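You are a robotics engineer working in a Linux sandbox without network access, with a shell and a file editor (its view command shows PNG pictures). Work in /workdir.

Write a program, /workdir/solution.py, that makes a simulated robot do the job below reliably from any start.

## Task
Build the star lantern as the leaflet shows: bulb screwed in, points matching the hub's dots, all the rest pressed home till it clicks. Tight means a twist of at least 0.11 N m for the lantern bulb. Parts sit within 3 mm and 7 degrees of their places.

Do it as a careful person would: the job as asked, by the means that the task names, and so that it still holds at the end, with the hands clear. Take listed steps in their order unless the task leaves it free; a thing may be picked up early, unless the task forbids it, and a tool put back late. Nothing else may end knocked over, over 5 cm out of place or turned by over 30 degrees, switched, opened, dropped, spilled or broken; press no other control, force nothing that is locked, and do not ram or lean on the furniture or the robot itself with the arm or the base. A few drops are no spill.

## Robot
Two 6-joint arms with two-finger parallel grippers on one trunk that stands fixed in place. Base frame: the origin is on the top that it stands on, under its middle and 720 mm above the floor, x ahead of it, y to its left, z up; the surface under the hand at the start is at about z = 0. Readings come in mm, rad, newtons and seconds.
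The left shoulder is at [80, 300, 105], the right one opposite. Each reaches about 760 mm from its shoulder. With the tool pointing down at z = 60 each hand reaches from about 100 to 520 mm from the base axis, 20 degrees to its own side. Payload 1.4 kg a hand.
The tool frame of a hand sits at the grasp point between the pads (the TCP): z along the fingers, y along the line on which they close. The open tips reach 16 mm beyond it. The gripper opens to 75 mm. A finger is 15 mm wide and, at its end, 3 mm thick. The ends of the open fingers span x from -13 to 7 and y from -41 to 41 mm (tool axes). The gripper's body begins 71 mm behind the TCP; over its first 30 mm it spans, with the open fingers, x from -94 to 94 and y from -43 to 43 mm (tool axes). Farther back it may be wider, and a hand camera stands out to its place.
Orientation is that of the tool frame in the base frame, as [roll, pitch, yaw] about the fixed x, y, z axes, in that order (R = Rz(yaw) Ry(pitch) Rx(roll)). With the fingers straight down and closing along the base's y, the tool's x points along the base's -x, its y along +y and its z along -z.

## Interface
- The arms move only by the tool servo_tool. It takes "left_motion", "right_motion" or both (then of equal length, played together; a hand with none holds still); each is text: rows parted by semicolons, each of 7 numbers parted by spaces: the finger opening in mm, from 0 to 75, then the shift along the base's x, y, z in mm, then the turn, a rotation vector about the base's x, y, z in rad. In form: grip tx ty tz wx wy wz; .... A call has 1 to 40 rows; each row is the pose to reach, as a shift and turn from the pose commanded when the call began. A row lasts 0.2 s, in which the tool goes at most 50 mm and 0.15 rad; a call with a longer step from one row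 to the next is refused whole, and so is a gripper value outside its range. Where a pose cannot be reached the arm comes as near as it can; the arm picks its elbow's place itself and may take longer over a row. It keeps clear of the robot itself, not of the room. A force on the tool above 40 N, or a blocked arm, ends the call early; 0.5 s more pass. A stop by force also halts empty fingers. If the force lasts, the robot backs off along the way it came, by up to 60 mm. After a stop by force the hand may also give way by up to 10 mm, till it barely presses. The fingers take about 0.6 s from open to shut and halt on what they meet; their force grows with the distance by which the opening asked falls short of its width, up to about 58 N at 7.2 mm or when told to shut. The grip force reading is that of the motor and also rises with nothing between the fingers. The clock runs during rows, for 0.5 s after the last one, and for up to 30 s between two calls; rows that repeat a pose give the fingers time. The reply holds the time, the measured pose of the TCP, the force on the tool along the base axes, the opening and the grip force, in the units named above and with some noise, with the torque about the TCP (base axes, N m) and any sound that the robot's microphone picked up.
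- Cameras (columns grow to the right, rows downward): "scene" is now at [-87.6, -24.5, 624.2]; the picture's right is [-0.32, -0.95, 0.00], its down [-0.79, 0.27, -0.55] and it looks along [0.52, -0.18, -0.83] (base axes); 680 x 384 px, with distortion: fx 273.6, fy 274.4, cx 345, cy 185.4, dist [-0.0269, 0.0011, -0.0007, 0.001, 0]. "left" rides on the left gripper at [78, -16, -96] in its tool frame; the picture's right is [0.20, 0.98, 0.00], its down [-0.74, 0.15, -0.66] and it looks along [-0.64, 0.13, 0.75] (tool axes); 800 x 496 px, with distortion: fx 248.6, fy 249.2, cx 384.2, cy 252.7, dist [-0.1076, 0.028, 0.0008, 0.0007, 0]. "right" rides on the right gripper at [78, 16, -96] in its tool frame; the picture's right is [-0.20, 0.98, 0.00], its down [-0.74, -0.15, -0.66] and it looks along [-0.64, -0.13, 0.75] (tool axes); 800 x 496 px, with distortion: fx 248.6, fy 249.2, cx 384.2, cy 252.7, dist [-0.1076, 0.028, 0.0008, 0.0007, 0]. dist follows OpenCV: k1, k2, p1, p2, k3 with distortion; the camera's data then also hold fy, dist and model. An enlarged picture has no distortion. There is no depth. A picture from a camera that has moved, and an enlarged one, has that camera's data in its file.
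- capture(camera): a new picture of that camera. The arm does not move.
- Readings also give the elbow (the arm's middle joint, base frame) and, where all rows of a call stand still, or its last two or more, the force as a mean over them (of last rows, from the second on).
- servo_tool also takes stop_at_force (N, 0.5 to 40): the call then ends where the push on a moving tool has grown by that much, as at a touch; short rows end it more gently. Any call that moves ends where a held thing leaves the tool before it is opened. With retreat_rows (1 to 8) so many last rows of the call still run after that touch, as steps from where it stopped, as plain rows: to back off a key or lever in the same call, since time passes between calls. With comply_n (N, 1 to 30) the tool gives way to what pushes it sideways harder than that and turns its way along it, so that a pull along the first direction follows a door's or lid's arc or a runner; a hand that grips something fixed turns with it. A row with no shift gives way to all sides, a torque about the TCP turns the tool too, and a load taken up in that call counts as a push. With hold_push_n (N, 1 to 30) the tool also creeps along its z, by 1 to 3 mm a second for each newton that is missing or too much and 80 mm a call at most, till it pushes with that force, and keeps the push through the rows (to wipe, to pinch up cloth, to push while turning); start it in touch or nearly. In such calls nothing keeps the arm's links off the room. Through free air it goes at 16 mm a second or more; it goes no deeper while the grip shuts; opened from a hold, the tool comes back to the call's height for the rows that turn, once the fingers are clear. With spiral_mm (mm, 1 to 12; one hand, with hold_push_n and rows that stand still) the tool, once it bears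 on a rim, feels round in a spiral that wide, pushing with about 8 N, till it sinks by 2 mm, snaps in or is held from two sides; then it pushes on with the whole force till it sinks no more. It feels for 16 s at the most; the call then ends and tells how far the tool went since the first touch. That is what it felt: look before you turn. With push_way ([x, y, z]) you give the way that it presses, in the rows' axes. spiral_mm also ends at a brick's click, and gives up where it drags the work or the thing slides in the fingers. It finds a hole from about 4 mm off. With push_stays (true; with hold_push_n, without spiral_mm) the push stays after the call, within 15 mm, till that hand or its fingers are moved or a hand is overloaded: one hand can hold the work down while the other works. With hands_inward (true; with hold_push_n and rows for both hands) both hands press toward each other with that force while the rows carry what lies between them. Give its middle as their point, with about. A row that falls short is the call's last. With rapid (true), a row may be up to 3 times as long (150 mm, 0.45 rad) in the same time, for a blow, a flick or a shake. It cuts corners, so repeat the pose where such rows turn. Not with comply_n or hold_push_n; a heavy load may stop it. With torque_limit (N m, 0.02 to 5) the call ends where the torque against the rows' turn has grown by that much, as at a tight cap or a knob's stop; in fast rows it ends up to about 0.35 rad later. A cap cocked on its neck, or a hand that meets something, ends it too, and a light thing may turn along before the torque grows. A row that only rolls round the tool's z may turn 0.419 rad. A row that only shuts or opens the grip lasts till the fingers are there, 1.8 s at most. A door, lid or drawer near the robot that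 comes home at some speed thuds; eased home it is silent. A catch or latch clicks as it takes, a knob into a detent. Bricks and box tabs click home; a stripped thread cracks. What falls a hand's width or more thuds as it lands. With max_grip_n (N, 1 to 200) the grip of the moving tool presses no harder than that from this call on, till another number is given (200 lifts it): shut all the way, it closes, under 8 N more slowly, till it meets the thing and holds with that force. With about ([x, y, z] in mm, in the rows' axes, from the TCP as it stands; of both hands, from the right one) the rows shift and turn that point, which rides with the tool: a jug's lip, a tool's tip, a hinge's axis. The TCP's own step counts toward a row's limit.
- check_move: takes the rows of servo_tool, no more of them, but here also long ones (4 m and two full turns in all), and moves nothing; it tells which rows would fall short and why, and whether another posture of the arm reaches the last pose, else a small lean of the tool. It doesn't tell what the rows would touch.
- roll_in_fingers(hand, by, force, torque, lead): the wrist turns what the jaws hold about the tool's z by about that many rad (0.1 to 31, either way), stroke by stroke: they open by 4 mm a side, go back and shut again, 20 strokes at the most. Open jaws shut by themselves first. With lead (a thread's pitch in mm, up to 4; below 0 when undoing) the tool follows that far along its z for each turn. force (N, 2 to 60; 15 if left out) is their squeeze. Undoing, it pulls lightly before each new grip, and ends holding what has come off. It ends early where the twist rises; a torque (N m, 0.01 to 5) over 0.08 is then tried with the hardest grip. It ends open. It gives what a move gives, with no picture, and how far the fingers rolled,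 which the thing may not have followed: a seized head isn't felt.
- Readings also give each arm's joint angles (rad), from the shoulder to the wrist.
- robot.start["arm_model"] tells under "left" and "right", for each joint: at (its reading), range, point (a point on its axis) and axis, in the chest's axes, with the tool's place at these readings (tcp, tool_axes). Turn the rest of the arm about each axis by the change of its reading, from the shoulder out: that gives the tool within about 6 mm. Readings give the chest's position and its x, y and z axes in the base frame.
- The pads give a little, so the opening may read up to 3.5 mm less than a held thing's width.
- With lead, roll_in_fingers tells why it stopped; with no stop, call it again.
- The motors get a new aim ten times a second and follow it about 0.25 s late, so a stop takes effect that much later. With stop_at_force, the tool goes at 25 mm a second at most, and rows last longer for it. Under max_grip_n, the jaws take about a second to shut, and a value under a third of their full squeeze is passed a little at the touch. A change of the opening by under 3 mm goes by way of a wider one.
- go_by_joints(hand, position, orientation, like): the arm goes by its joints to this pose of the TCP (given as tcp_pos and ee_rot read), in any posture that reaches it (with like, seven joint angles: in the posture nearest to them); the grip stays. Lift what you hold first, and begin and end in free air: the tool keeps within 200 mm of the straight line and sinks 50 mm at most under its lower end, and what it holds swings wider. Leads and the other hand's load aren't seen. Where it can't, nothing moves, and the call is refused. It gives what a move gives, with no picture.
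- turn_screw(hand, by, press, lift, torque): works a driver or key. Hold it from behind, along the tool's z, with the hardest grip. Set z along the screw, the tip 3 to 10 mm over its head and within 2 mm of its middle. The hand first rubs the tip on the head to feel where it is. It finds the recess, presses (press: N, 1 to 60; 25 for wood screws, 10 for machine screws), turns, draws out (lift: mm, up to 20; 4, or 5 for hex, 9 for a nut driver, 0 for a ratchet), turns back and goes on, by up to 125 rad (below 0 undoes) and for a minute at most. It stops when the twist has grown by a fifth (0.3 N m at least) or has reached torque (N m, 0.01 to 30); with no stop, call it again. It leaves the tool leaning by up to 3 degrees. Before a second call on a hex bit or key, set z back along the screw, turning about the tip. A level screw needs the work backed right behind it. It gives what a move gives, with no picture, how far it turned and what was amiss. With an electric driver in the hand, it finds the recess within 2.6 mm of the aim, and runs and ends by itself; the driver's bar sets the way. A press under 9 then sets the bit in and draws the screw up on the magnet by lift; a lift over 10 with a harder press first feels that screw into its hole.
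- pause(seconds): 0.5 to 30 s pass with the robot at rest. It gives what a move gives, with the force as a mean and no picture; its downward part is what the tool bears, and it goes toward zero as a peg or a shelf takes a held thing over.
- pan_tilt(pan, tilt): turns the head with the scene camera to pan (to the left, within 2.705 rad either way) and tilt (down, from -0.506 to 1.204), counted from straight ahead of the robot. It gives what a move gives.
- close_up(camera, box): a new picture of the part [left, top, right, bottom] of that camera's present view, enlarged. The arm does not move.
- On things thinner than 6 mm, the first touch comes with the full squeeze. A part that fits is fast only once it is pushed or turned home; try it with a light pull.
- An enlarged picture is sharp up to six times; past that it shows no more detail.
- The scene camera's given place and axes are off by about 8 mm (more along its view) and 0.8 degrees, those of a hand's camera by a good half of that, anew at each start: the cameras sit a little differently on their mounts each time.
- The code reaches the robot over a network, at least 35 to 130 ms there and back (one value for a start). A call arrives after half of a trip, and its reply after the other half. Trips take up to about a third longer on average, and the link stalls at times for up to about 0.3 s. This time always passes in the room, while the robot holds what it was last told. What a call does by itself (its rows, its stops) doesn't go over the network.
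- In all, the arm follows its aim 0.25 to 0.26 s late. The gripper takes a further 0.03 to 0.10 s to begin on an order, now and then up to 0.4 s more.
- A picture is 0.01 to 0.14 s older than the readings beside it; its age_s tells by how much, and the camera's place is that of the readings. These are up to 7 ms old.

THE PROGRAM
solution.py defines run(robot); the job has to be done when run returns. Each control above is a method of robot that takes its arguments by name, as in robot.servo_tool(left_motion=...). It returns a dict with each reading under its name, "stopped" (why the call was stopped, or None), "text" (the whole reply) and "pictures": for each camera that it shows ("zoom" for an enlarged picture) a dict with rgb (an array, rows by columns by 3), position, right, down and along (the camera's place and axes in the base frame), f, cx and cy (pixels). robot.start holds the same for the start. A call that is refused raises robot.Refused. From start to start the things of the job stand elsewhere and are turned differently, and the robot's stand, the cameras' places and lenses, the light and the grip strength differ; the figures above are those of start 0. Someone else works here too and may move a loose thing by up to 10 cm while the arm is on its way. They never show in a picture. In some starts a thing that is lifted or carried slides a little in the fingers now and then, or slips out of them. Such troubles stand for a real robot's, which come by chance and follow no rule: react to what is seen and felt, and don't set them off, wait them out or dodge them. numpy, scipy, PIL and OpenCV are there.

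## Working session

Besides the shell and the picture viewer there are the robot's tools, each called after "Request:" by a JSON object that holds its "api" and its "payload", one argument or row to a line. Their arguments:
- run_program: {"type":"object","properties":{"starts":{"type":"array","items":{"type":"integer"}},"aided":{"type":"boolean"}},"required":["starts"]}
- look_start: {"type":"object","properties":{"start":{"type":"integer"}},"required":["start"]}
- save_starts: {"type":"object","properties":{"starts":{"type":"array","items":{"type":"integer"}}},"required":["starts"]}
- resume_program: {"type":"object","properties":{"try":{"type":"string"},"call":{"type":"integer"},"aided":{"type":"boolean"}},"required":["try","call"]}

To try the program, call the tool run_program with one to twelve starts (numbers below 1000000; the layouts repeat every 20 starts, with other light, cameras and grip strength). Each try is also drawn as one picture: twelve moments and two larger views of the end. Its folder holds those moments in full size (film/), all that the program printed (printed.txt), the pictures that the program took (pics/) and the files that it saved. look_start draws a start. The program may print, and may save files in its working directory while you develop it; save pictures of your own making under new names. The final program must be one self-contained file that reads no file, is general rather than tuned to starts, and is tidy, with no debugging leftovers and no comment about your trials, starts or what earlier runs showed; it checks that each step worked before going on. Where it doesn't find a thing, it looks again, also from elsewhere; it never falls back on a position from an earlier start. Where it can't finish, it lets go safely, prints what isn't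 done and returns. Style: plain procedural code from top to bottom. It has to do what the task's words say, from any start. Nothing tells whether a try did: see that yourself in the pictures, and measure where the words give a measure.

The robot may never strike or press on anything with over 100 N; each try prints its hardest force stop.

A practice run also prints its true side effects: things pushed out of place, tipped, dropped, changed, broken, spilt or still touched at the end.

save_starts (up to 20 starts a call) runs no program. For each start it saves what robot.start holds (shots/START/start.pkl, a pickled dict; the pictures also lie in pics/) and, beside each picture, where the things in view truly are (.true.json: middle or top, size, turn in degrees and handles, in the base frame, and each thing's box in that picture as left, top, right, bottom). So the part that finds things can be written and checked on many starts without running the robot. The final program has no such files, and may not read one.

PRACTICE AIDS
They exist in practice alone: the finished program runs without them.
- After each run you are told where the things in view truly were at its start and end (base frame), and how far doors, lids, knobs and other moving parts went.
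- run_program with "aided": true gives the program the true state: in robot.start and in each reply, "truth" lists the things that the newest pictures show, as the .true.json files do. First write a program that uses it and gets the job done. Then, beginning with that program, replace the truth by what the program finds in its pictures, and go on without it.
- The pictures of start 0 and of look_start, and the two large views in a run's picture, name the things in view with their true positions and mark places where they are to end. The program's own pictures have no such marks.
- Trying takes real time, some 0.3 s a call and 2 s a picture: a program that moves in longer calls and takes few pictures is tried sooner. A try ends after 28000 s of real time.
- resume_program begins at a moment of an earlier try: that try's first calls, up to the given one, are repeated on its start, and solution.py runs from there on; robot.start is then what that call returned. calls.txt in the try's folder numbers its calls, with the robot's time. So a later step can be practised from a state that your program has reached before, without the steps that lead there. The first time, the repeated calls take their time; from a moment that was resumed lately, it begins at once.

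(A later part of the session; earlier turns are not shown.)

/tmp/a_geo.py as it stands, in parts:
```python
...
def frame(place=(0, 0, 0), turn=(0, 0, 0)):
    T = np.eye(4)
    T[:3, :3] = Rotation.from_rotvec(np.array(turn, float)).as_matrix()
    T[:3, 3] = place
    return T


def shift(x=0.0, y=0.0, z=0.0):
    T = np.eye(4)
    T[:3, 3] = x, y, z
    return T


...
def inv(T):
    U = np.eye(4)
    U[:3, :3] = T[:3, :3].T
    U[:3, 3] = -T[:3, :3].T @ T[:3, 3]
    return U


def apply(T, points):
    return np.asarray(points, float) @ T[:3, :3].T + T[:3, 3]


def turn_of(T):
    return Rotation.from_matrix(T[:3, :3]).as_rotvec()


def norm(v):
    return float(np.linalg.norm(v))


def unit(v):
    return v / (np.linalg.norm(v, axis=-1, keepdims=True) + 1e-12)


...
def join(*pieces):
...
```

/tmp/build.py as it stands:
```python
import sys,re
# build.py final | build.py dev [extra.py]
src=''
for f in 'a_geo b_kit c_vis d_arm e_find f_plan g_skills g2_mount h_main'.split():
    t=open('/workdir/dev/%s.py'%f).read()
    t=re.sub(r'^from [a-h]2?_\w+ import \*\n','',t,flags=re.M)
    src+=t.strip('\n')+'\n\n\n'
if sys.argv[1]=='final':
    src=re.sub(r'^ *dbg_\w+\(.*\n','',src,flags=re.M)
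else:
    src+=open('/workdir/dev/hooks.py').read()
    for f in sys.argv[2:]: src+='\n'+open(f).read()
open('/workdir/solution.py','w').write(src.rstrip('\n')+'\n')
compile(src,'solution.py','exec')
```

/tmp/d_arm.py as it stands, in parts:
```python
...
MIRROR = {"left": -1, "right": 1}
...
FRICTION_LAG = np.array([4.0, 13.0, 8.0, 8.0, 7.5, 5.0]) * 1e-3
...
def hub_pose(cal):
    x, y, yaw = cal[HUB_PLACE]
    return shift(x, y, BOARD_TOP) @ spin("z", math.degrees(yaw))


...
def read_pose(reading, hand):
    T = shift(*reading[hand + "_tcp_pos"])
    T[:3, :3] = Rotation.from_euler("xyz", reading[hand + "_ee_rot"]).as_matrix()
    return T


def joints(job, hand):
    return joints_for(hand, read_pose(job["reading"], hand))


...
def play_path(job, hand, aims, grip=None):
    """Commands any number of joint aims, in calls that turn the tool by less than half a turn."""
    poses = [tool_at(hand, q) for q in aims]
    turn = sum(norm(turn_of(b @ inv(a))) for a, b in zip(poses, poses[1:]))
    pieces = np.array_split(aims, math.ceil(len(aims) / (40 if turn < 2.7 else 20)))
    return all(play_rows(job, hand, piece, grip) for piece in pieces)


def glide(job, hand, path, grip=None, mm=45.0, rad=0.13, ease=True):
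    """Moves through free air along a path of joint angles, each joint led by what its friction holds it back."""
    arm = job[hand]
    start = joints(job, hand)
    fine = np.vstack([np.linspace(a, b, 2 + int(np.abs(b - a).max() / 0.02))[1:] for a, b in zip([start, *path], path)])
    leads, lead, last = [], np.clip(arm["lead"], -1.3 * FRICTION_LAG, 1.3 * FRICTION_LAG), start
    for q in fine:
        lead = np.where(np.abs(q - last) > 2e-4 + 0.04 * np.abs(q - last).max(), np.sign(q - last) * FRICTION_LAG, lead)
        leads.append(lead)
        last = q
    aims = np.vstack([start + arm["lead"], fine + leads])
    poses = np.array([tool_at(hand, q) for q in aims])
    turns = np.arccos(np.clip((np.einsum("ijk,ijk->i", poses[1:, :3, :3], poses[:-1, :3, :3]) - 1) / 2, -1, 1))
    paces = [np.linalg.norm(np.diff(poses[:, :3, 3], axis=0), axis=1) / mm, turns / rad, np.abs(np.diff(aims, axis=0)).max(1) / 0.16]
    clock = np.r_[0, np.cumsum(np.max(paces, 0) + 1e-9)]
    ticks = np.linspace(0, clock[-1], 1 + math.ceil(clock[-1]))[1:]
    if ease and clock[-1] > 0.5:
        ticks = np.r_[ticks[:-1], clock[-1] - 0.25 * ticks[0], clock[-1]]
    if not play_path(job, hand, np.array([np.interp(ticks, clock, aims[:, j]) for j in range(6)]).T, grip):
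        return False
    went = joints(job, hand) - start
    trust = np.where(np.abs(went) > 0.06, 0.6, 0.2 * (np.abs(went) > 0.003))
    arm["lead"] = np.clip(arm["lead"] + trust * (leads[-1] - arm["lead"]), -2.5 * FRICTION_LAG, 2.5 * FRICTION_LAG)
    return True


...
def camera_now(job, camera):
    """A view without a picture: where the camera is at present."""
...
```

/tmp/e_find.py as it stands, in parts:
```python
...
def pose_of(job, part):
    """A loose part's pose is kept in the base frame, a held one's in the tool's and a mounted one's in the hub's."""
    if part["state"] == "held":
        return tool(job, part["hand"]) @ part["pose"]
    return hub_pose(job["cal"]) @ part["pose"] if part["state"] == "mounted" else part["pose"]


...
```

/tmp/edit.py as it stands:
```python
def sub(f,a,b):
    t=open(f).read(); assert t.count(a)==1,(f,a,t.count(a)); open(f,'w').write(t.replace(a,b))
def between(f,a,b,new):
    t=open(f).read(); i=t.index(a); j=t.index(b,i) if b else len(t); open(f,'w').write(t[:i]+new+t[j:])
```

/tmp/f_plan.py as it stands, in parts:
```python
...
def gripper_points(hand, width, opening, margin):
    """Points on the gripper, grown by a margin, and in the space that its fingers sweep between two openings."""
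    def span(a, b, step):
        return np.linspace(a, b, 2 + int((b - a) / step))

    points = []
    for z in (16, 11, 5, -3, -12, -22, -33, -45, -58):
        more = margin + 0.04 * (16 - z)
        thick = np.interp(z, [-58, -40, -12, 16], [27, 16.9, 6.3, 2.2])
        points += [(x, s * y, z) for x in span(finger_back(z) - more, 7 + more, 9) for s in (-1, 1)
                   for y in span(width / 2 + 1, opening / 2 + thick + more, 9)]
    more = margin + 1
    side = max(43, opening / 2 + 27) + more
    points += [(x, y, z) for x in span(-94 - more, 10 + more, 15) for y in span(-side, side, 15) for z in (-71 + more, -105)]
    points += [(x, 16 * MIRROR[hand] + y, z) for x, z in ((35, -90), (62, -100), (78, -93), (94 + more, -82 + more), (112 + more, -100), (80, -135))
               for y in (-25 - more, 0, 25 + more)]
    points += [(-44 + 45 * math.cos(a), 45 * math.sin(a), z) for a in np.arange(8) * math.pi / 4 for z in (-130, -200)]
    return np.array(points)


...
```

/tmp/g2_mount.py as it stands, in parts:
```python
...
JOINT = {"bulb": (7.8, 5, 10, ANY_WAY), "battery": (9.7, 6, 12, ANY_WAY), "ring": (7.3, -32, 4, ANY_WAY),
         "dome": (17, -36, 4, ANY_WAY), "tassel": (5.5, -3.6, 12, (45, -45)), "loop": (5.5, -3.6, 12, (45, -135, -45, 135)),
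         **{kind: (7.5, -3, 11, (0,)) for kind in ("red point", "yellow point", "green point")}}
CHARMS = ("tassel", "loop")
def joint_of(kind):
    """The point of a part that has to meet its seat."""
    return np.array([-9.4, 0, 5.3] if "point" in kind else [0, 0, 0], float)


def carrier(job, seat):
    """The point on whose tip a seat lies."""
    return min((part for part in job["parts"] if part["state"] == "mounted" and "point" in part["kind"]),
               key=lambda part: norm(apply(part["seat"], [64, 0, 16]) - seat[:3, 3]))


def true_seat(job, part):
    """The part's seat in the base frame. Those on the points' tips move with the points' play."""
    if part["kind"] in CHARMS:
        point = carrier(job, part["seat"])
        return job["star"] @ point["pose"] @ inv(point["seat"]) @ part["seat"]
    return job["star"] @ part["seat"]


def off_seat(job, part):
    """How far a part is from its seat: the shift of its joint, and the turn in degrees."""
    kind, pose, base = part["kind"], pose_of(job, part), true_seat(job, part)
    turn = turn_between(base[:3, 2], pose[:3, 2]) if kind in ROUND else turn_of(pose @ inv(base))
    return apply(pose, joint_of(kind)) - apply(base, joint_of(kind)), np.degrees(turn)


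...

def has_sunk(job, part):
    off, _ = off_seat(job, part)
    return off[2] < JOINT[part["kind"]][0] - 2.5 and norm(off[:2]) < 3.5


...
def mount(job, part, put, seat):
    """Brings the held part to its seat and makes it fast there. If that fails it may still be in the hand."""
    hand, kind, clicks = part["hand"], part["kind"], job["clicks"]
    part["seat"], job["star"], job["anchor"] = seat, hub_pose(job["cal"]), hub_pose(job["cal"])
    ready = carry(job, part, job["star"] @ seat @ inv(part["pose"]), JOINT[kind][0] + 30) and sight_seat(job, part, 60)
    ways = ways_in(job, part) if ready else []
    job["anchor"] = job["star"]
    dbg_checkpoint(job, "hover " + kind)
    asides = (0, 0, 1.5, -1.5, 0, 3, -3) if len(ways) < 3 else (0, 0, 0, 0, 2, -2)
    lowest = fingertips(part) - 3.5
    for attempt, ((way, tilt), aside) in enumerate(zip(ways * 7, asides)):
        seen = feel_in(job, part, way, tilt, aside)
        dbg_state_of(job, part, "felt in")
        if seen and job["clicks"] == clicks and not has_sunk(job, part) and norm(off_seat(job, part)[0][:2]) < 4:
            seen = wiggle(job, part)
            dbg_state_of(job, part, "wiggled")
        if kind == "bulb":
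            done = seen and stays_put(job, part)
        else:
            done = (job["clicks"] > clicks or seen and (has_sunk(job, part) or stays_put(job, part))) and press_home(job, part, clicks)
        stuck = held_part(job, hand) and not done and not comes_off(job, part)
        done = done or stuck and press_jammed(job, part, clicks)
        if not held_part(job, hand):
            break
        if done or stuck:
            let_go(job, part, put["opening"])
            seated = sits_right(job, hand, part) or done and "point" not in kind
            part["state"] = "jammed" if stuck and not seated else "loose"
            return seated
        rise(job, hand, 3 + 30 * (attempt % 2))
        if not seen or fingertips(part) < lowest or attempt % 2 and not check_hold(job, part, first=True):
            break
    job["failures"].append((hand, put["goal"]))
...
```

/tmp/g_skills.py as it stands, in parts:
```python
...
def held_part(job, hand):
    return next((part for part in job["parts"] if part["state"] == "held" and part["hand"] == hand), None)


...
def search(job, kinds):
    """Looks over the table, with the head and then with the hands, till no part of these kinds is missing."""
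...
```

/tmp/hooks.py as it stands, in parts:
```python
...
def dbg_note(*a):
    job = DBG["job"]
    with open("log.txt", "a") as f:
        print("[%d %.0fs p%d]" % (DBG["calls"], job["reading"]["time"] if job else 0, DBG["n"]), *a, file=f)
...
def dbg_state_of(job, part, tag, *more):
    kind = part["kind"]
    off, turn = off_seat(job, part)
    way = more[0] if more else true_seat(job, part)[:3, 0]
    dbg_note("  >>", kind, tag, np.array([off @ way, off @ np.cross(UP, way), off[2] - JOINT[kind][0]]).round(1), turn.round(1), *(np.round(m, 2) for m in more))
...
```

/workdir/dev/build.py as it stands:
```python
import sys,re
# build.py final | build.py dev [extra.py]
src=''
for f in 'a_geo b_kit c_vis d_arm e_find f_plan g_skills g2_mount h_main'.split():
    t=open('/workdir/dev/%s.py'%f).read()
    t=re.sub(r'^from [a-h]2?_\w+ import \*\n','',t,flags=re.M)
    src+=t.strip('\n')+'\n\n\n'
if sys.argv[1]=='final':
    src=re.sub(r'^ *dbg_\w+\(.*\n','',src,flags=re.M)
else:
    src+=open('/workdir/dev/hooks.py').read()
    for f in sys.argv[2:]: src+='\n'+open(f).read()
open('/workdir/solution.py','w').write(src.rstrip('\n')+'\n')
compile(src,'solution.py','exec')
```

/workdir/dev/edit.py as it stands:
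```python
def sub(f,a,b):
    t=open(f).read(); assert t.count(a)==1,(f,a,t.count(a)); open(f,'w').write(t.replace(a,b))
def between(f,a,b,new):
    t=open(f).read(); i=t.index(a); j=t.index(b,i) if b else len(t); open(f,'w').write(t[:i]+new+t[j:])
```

```bash
cd /workdir/dev; ./r <<'EOF'
import glob,re
for d in sorted(glob.glob('/workdir/runs/0[12][0-9]_start*')):
    if d.split('/')[-1]<'016': continue
    L=open(d+'/log.txt').read().splitlines(); prev=''
    for i,l in enumerate(L):
        m=re.search(r'held (.*) (\d\.\d\d) \[(.*)\] \[(.*)\]',l)
        if m:
            a=[float(x) for x in m[3].split()]; b=[float(x) for x in m[4].split()]
            nxt=' '.join(L[i+1:i+4]); first='gripped' in ' '.join(L[i-2:i])
            if (max(map(abs,a))>3 or max(map(abs,b))>9) and ('hover' in nxt or first and max(map(abs,a))>4): print(d.split('/')[-1],'FIRST' if first else 'carry',l[:110])
        if 'thud' in l or 'left the tool' in l or 'slip' in l: print(d.split('/')[-1],l[:160])
EOF
ls /workdir/runs/023_start9
```

```text
016_start0 FIRST [414 584s p221] held battery 0.58 [-3.8 -0.9  1.7] [-1.   3.8  0.3]
016_start0 FIRST [968 1325s p386] held tassel 0.60 [2.5 0.6 0.2] [-1.1 30.9 -0.5]
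016_start0 FIRST [1410 1922s p521] held loop 0.75 [-4.8 -0.5  4.5] [ -0.1 -10.    0.1]
016_start0 FIRST [1646 2198s p605] held loop 0.46 [-2.1  1.1 -5.9] [ 1.1 -2.4  0.8]
016_start11 FIRST [108 132s p59] held bulb 0.27 [-3.7 -2.3  7.3] [ 0.7 -8.5  0.3]
016_start19 FIRST [1034 1252s p497] held battery 0.76 [-0.3 -0.2 -3.8] [0.1 0.  0. ]
016_start19 FIRST [1244 1514s p558] held red point 0.47 [ 3.8 -0.7 -1. ] [0.4 1.8 0.2]
016_start19 FIRST [1484 1781s p628] held red point 0.54 [-1.  -0.5 -3.1] [ 0.1  0.1 -0.1]
016_start2 FIRST [581 722s p330] held battery 0.76 [ 1.3  0.3 -5.1] [ 0.1 -0.6 -0. ]
016_start2 FIRST [1102 1380s p474] held battery 0.85 [ 0.6  0.4 -5.3] [0. 0. 0.]
016_start3 FIRST [830 1018s p420] held battery 0.81 [-0.4 -0.5 -5.2] [-1.2 -0.4 -0.3]
016_start3 FIRST [980 1205s p462] held battery 0.68 [-3.3 -1.3  0.6] [-0.9  1.8  0.1]
016_start3 FIRST [1000 1229s p468] held battery 0.71 [-1.9 -0.5 -3.8] [ 0.5  0.4 -0.1]
016_start5 FIRST [1202 1383s p600] held red point 0.70 [-1.9 -0.5 -3.1] [-0.1  0.2 -0.1]
016_start6 FIRST [657 814s p304] held battery 0.74 [-0.2 -0.5 -3.5] [-0.5 -0.1  0.1]
016_start7 [134 305s p44] TEXT stopped in row 7 (right hand): the held thing left the tool; the commanded pose is now the measured one stopped in row 7 (right hand): the h
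016_start8 FIRST [1005 1250s p489] held tassel 0.77 [-3.3 -0.8  4.3] [0.3 8.5 0.9]
016_start8 [1006 1250s p489] TEXT stopped in row 10 (right hand): the held thing left the tool; the commanded pose is now the measured one stopped in row 10 (right hand): 
019_start11 FIRST [425 547s p124] held yellow point 0.47 [-0.2 -0.4  9.2] [ 0.6 25.7 -0.1]
019_start13 FIRST [502 700s p167] held tassel 0.44 [ 4.2 -0.3  1.1] [-1.   6.8  1.5]
019_start16 carry [252 336s p76] held battery 0.91 [-0.6 -0.5  3.7] [ 0.5  0.3 -0.2]
019_start16 FIRST [528 630s p127] held battery 0.89 [-0.4 -0.4 -4.3] [-0.4 -0.2  0.9]
019_start16 FIRST [675 794s p158] held battery 0.70 [-1.3 -0.5 -3.1] [-0.2  0.  -0.1]
019_start2 [156 234s p48] TEXT stopped in row 4 (left hand): the held thing left the tool; the commanded pose is now the measured one stopped in row 4 (left hand): the hel
019_start2 FIRST [365 497s p115] held green point 0.63 [0.2 0.9 0. ] [ 9.9 -0.4 -0.2]
019_start4 FIRST [323 443s p106] held yellow point 0.40 [-3.7  0.4  0.7] [0.6 0.6 0.2]
020_start10 FIRST [727 1008s p248] held loop 0.79 [-5.2 -0.5 -0.9] [-0.2  0.9  0.9]
020_start15 FIRST [242 341s p90] held battery 0.83 [-4.3  0.3 -1.5] [-0.  -1.2 -0.3]
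020_start18 FIRST [583 793s p188] held loop 0.51 [-1.7 -0.7 -4.6] [0.  0.4 0.6]
020_start21 [374 526s p115] TEXT stopped in row 4 (right hand): the held thing left the tool; the commanded pose is now the measured one stopped in row 4 (right hand): the 
020_start28 FIRST [460 666s p163] held green point 0.59 [-0.6 -0.1  5.2] [ 1.1 22.5 -0.4]
020_start36 FIRST [298 395s p93] held battery 0.77 [-0.8 -0.3 -3.5] [-1.1  0.2 -0. ]
calls.txt
film
film.png
log.txt
ov
pics
printed.txt
solution.py
state_117.pkl
state_207.pkl
state_218.pkl
state_232.pkl
state_243.pkl
state_259.pkl
state_299.pkl
state_312.pkl
state_333.pkl
state_346.pkl
state_378.pkl
state_391.pkl
state_402.pkl
state_414.pkl
state_450.pkl
state_463.pkl
state_479.pkl
state_494.pkl
state_505.pkl
state_519.pkl
state_531.pkl
state_544.pkl
state_559.pkl
state_579.pkl
state_592.pkl
state_91.pkl
views.pkl
  File "/workdir/dev/_t.py", line 4, in <module>
    L=open(d+'/log.txt').read().splitlines(); prev=''
      ~~~~^^^^^^^^^^^^^^
FileNotFoundError: [Errno 2] No such file or directory: '/workdir/runs/021_start19/log.txt'
```

```bash
cd /workdir/dev; grep -B8 -A4 "left the tool" /workdir/runs/019_start2/log.txt | grep -v guess | cut -c1-170; echo; grep -B9 "\[425 547s p124\] held" /workdir/runs/019_start11/log.txt | grep -v "guess\|moved" | cut -c1-150;  grep -B12 -A3 "\[460 666s p163\] held" /workdir/runs/020_start28/log.txt | grep -v "guess\|moved" | cut -c1-150; grep -B14 -A8 "LOST" /workdir/runs/020_start28/log.txt | grep -v "guess\|moved" | cut -c1-150;
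```

```text
[144 216s p48] twist False 1.4 [0.04, -0.16, 0.22] ([333.0, 150.0, 34.0], 27.0, 0)
[145 217s p48] twist False 1.5 [0.05, 0.16, 0.23] ([333.0, 150.0, 34.0], 26.0, 0)
[146 218s p48] twist False 1.2 [0.05, -0.02, 0.28] ([333.0, 150.0, 34.0], 24.0, 0)
[147 220s p48] twist False 1.4 [-0.01, -0.06, 0.27] ([333.0, 150.0, 34.0], 23.0, 0)
[148 221s p48] twist False 1.3 [0.0, 0.09, 0.24] ([333.0, 150.0, 34.0], 22.0, 0)
[149 223s p48] twist False 0.8 [0.01, 0.06, 0.23] ([333.0, 150.0, 34.0], 22.0, 0)
[150 224s p48] twist False 1.0 [-0.02, 0.06, 0.24] ([333.0, 150.0, 34.0], 21.0, 0)
[151 225s p48] twist False 1.1 [-0.03, 0.03, 0.25] ([333.0, 150.0, 34.0], 20.0, 0)
[156 234s p48] TEXT stopped in row 4 (left hand): the held thing left the tool; the commanded pose is now the measured one stopped in row 4 (left hand): the held thing le
[156 235s p48] turned 1243 0.0 [-0.01, 0.1, -0.04] ([333.0, 150.0, 34.0], 21.0, 0)
[161 243s p48] moved, off by [ 0.1  0.7 -0.2] [-0.2  0.4  0. ]
[163 246s p48] twist False 1.6 [-0.11, -0.09, 0.16] ([333.0, 150.0, 35.0], 20.0, 0)
[164 247s p48] twist False 1.4 [-0.14, -0.11, 0.26] ([333.0, 150.0, 34.0], 19.0, 0)

[409 534s p121] SWAY
[411 535s p122] approach 24 quality 0.55 off [-0.6  0.7 -1.8]
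[415 538s p122] SWAY
[417 540s p122] SWAY
[419 541s p122] SWAY
[421 542s p122] SWAY
[422 544s p123] approach 0 quality 0.54 off [-1.   0.1  0.9]
[423 545s p123] gripped yellow point 53.3 26.4
[425 547s p124] held yellow point 0.47 [-0.2 -0.4  9.2] [ 0.6 25.7 -0.1]
[447 644s p158] STEP green point True 59s
[447 644s p158] CHECKPOINT green point real 1380
[447 644s p158] PLAN green point left (54, 0, 0, 0) 0 9.0 False [276.  25.   9.] [0. 0. 1.]
[451 657s p159] seen from above green point [ 1.5 -3.6  0.4] [ 0.9 -0.2 -0.1] 0.007471867268791461 0
[453 659s p160] approach 24 quality 0.68 off [-1.8  0.1  0.5]
[455 660s p161] approach 0 quality 0.63 off [-1.1 -1.   0.9]
[456 662s p161] gripped green point 53.3 28.3
[458 664s p162] held green point 0.59 [-1.7  0.4 -0.6] [0.4 0.  0.5]
[460 666s p163] held green point 0.59 [-0.6 -0.1  5.2] [ 1.1 22.5 -0.4]
[599 861s p212] held tassel 0.60 [-0.  0.  0.] [-0.  0. -0.]
[599 861s p212] star 0.60 [ 0.1 -1.5 -0.3] [-0.3  0.7  0.3]
[599 861s p212] carrier 0.67 [0.  0.1 0.5]
[599 861s p212] socket [2.7 0.2] [3.  0.3]
[600 861s p212] TEXT None right hand out of reach, approached as far as the arm can: row 2 (row 2: the arm would meet the robot's body; short by 4.0 m
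[601 862s p213] held tassel 0.61 [-0. -0.  0.] [0. 0. 0.]
[601 862s p213] star 0.60 [-0.2 -1.5 -0.8] [-0.4  0.9  0.6]
[601 862s p213] carrier 0.67 [0.  0.1 0.4]
[602 862s p213] TEXT None right hand out of reach, approached as far as the arm can: row 1 (row 1: the arm would meet the robot's body; short by 6.0 m
[602 863s p213]   >> tassel press 3 clicks 0 [-2.6  1.5  3. ] [-0.  -1.4  0.1]
[603 863s p213] TEXT None right hand out of reach, approached as far as the arm can: row 1 (row 1: the arm would meet the robot's body; short by 9.0 m
[603 864s p213]   >> tassel press 8 clicks 0 [-2.6  1.5  3. ] [-0.  -1.4  0.1]
[606 867s p213] TEXT None right hand out of reach, approached as far as the arm can: row 1 (row 1: the arm would meet the robot's body; short by 5.0 m
[607 870s p213] higher 3.0 3.9
[607 870s p213] LOST tassel 3.9
```

```bash
cd /workdir/dev; ./r <<'EOF'
from edit import *
sub('f_plan.py','''    points += [(x, 16 * MIRROR[hand] + y, z)''','''    points += [(x, y, -57 + more) for x in span(-96 - more, -76, 10) for y in span(-side, side, 10)]
    points += [(x, 16 * MIRROR[hand] + y, z)''')
sub('d_arm.py','''    went = joints(job, hand) - start
''','''    held_back = norm(turn_of(poses[-1] @ inv(read_pose(job["reading"], hand)))) > 0.09
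    if held_back:
        dbg_note("HELD BACK", (joints(job, hand) - aims[-1]).round(3), aims[-1].round(2))
        play_path(job, hand, np.linspace(aims[-1], joints(job, hand), 4)[1:])
    went = joints(job, hand) - start
''')
sub('d_arm.py','''-2.5 * FRICTION_LAG, 2.5 * FRICTION_LAG)
    return True''','''-2.5 * FRICTION_LAG, 2.5 * FRICTION_LAG)
    return not held_back''')
sub('d_arm.py','''    """Moves through free air along a path of joint angles, each joint led by what its friction holds it back."""''','''    """Moves through free air along a path of joint angles, each joint led by what its friction holds it back. If
    something else holds the arm back, it stops leaning on that and gives False."""''')
sub('g2_mount.py','''    """The part's seat in the base frame. Those on the points' tips move with the points' play."""
    if part["kind"] in CHARMS:
        point = carrier(job, part["seat"])
        return job["star"] @ point["pose"] @ inv(point["seat"]) @ part["seat"]
    return job["star"] @ part["seat"]
''','''    """The part's seat in the base frame. Those on the points' tips move with the points' play."""
    star = shift(*part["felt"]) @ job["star"]
    if part["kind"] in CHARMS:
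        point = carrier(job, part["seat"])
        return star @ point["pose"] @ inv(point["seat"]) @ part["seat"]
    return star @ part["seat"]
''')
sub('g2_mount.py','''def has_sunk(job, part):''','''def learn_depth(job, part):
    """Corrects the seat along the line of sight, where the camera is least sure, by the height at which the part rests
    on its entry."""
    off, _ = off_seat(job, part)
    height = off[2] - JOINT[part["kind"]][0]
    ray = unit(apply(pose_of(job, part), joint_of(part["kind"])) - camera_now(job, part["hand"])["pose"][:3, 3])
    if norm(off[:2]) < 4.5 and 1.5 < height < 5 and ray[2] < -0.4:
        part["felt"] = np.clip(part["felt"] + ray * height / ray[2], -5, 5)
        dbg_note("FELT", part["felt"].round(1))


def has_sunk(job, part):''')
sub('g2_mount.py','''    part["seat"], job["star"], job["anchor"] = seat, hub_pose(job["cal"]), hub_pose(job["cal"])
''','''    part.update(seat=seat, felt=np.zeros(3))
    job["star"] = job["anchor"] = hub_pose(job["cal"])
''')
EOF
grep -n "felt in\|wiggled" /workdir/runs/02[035]*/log.txt | grep -v "^$" | sed 's/.*runs.//' | awk '{print}' | python3 -c "
import sys,re,collections,numpy as np
D=collections.defaultdict(list)
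for l in sys.stdin:
    m=re.search(r'>> (.*) felt in \[(.*?)\]',l)
    if m: D[m[1]].append([float(x) for x in m[2].split()])
for k,v in D.items():
    v=np.array(v); print(k,len(v),'z:',np.sort(v[:,2]).round(1).tolist())
"
```

```text
bulb 26 z: [-7.2, -6.3, -5.5, -5.3, -5.1, -5.1, -5.0, -5.0, -5.0, -5.0, -4.8, -4.8, -4.8, -4.8, -4.8, -4.7, -4.7, -4.6, -4.6, -4.4, -4.3, -4.0, -3.9, -3.8, -2.9, 8.2]
battery 51 z: [-5.5, -5.4, -5.0, -4.8, -4.7, -4.6, -4.3, -4.3, -4.1, -4.1, -4.1, -4.0, -4.0, -4.0, -3.9, -3.7, -3.7, -3.6, -3.6, -3.5, -3.5, -3.4, -3.4, -3.4, -3.4, -3.4, -3.3, -3.3, -3.3, -3.2, -3.1, -3.1, -3.1, -2.9, -2.9, -2.8, -2.7, -2.7, -2.6, -2.5, -2.5, -2.4, -2.4, -2.3, -2.2, -2.2, -2.2, -1.4, -1.4, -1.3, 10.1]
red point 22 z: [-8.0, -7.9, -7.7, -7.6, -7.6, -7.5, -7.1, -6.9, -6.8, -6.7, -6.5, -6.0, -6.0, -5.6, -5.5, -5.4, -4.5, -3.8, -3.7, -3.6, -3.0, -2.7]
yellow point 46 z: [-9.2, -9.0, -8.9, -8.8, -8.6, -8.6, -8.6, -8.5, -8.5, -8.3, -8.2, -8.0, -8.0, -7.9, -7.7, -7.7, -7.7, -7.6, -7.6, -7.5, -7.5, -7.1, -7.0, -7.0, -7.0, -7.0, -6.9, -6.7, -6.6, -6.5, -6.4, -6.4, -6.1, -6.0, -5.9, -5.9, -5.6, -5.5, -5.5, -5.5, -5.2, -5.2, -5.2, -5.1, -4.9, -3.6]
green point 44 z: [-8.6, -8.5, -8.5, -8.3, -8.3, -8.2, -8.1, -7.9, -7.8, -7.6, -7.5, -7.5, -7.3, -7.1, -7.1, -7.1, -7.0, -6.9, -6.8, -6.7, -6.5, -6.4, -6.3, -6.2, -6.2, -6.1, -6.0, -6.0, -5.7, -5.7, -5.6, -5.4, -5.2, -5.0, -4.4, -4.1, -4.0, -4.0, -3.9, -3.3, -3.0, -1.9, -1.8, -1.6]
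ring 18 z: [-8.0, -7.9, -7.3, -7.0, -6.9, -6.8, -6.8, -6.8, -6.7, -6.7, -6.6, -6.5, -6.5, -6.2, -6.2, -6.2, -6.1, -5.3]
dome 18 z: [-10.8, -10.6, -9.6, -9.4, -9.3, -9.2, -9.1, -8.8, -8.3, -7.5, -7.4, -7.3, -6.7, -6.6, -6.6, -6.2, -6.0, -4.8]
tassel 57 z: [-7.6, -7.5, -6.7, -6.5, -6.2, -6.2, -6.1, -6.0, -5.9, -5.8, -5.7, -5.7, -5.7, -5.6, -5.5, -5.5, -5.5, -5.2, -5.2, -5.2, -5.1, -4.8, -4.7, -4.6, -4.6, -4.4, -4.4, -4.3, -4.2, -4.1, -4.0, -3.8, -3.8, -3.7, -3.5, -1.5, -1.3, -1.0, -0.5, -0.5, -0.3, -0.3, 0.1, 0.2, 0.5, 0.6, 0.9, 0.9, 1.0, 1.6, 2.4, 2.5, 2.8, 2.8, 3.1, 3.1, 3.4]
loop 18 z: [-7.0, -6.7, -6.7, -6.5, -6.4, -6.4, -6.4, -6.3, -6.3, -6.2, -6.0, -5.9, -5.8, -5.7, -5.2, -5.1, -4.6, -3.5]
```

```bash
cd /workdir/dev; ./r <<'EOF'
from edit import *
sub('g2_mount.py','''        if not held_part(job, hand):
            break
        if done or stuck:''','''        if not held_part(job, hand):
            break
        if done or stuck:''')
sub('g2_mount.py','''            dbg_state_of(job, part, "wiggled")
''','''            dbg_state_of(job, part, "wiggled")
        if seen and job["clicks"] == clicks:
            learn_depth(job, part)
''')
EOF
(python3 t_plan.py 16 11 36 31 56 51 8 28 48 > /tmp/p1.txt 2>&1 &) ; python3 t_plan.py 0 2 3 4 5 6 7 9 10 > /tmp/p2.txt 2>&1; sleep 20; cat /tmp/p1.txt /tmp/p2.txt
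```

```text
16 [ 383. -100.] bul:r0 bat:r4 bat:r26* red:l11* ASIDE:yel:l9* yel:l3 yel:r1 gre:l3 gre:r4 rin:r0 dom:r1 tas:r2(0,180,-12) tas:r4(0,180,-24) loo:r1 4s
11 [ 383. -100.] bul:r0 bat:r4 bat:r2 red:l9* yel:l3 yel:l6* gre:l3 gre:r8 rin:r0 dom:r1 ASIDE:tas:r18* tas:r11(0,180,-12) tas:r38*(-165,0,25) loo:r1 24s
36 [ 383. -100.] bul:r0 bat:r4 bat:r26* red:l10* ASIDE:yel:l9* yel:l3 yel:r1 gre:l3 gre:r4 rin:r0 dom:r1 tas:r1(0,180,0) tas:r2(0,180,-12) loo:r1 4s
31 [ 383. -100.] bul:r0 bat:r4 bat:r1 red:l7* yel:l3 yel:l6* gre:l3 gre:r8 rin:r0 dom:r0 ASIDE:tas:r18* tas:r11(0,180,-12) tas:r38*(-165,0,25) loo:r1 28s
56 [ 383. -100.] bul:r0 bat:r4 bat:r26* red:l10* ASIDE:yel:l9* yel:l3 yel:r1 gre:l4 gre:r4 rin:r0 dom:r1 tas:r1(0,180,0) tas:r2(0,180,-12) loo:r1 4s
51 [ 383. -100.] bul:r0 bat:r4 bat:r2 red:l9* yel:l3 yel:l7* gre:l3 gre:r8 rin:r0 dom:r1 ASIDE:tas:r17* tas:r1(0,180,0) tas:r36*(165,0,0) loo:r1 22s
8 [ 283. -200.] bul:r0 bat:r0 bat:? red:r2 yel:r1 yel:l7* gre:l6* gre:l14* rin:r0 dom:r0 tas:r1(0,180,0) tas:r22*(-75,180,0) loo:r0 13s
28 [ 283. -200.] bul:r0 bat:r0 bat:? red:r2 yel:r1 yel:l6* gre:r6 gre:l9* rin:r0 dom:r0 tas:r1(0,180,0) tas:r21*(-75,180,0) loo:r0 13s
48 [ 283. -200.] bul:r0 bat:r0 bat:? red:r2 yel:r1 yel:l6* gre:l6* gre:l14* rin:r0 dom:r0 tas:r1(0,180,0) tas:r21(90,0,-27) loo:r0 12s
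0 [ 383. -100.] bul:r1 bat:r4 bat:r0 red:l17* yel:l3 yel:l7* gre:l3 gre:l8* rin:r0 dom:r1 tas:r1(0,180,0) tas:r18*(-75,180,0) loo:r1 13s
2 [333. 150.] bul:l0 bat:l0 bat:l3 red:l5* yel:l3 yel:l5 gre:l2 gre:l2 rin:l3 dom:r4 tas:l11(0,180,-12) tas:r22*(-75,0,25) loo:l4 14s
3 [ 383. -200.] bul:r0 bat:r0 bat:? red:r7 yel:r2 yel:r2 gre:r2 gre:l8* rin:r0 dom:r1 tas:r17*(-60,180,0) tas:r19*(-75,0,0) loo:r1 17s
4 [333. -50.] bul:r0 bat:r5 bat:r0 red:l11* yel:l3 ASIDE:rin:r5* yel:l7 gre:l2 gre:l5 rin:r0 dom:r1 tas:r1(0,180,0) tas:r13(90,0,27) loo:r4 9s
5 [ 383. -200.] bul:r0 bat:r0 bat:r0 red:l10* yel:r2 yel:r3 ASIDE:tas:r17* gre:l6* gre:r13* rin:r0 dom:r1 tas:r8*(-15,0,25) tas:r11(0,180,-12) loo:r1 23s
6 [ 383. -200.] bul:r4 bat:r0 bat:r0 ASIDE:tas:r18* red:r10* ASIDE:gre:l6* yel:r2 yel:l20* gre:r2 gre:l8* rin:r0 dom:r1 tas:r0(0,180,0) tas:r11(0,180,-12) loo:r1 20s
7 [ 383. -100.] bul:r1 bat:r4 bat:r0 red:l8* yel:l5 yel:l8* gre:r3 gre:r5 rin:r0 dom:r1 tas:r11(0,180,-12) tas:r12(90,0,27) loo:r1 17s
9 [ 383. -200.] bul:r1 bat:r0 bat:r0 red:l6* yel:r4 ASIDE:rin:r5* yel:r3 gre:r4 gre:l9* rin:r0 dom:r1 tas:r0(0,180,0) tas:r5(0,180,0) loo:r1 3s
10 [ 283. -100.] bul:r0 bat:r5 bat:r0 red:l7 yel:l4 ASIDE:dom:r5* yel:l7* ASIDE:gre:l6* gre:r2 ASIDE:rin:r5* gre:l5 rin:r0 dom:r0 tas:r1(0,180,0) tas:r17(0,180,-12) loo:r1 12s
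```

```bash
cd /workdir/dev; python3 build.py dev
```

```text
(no output)
```

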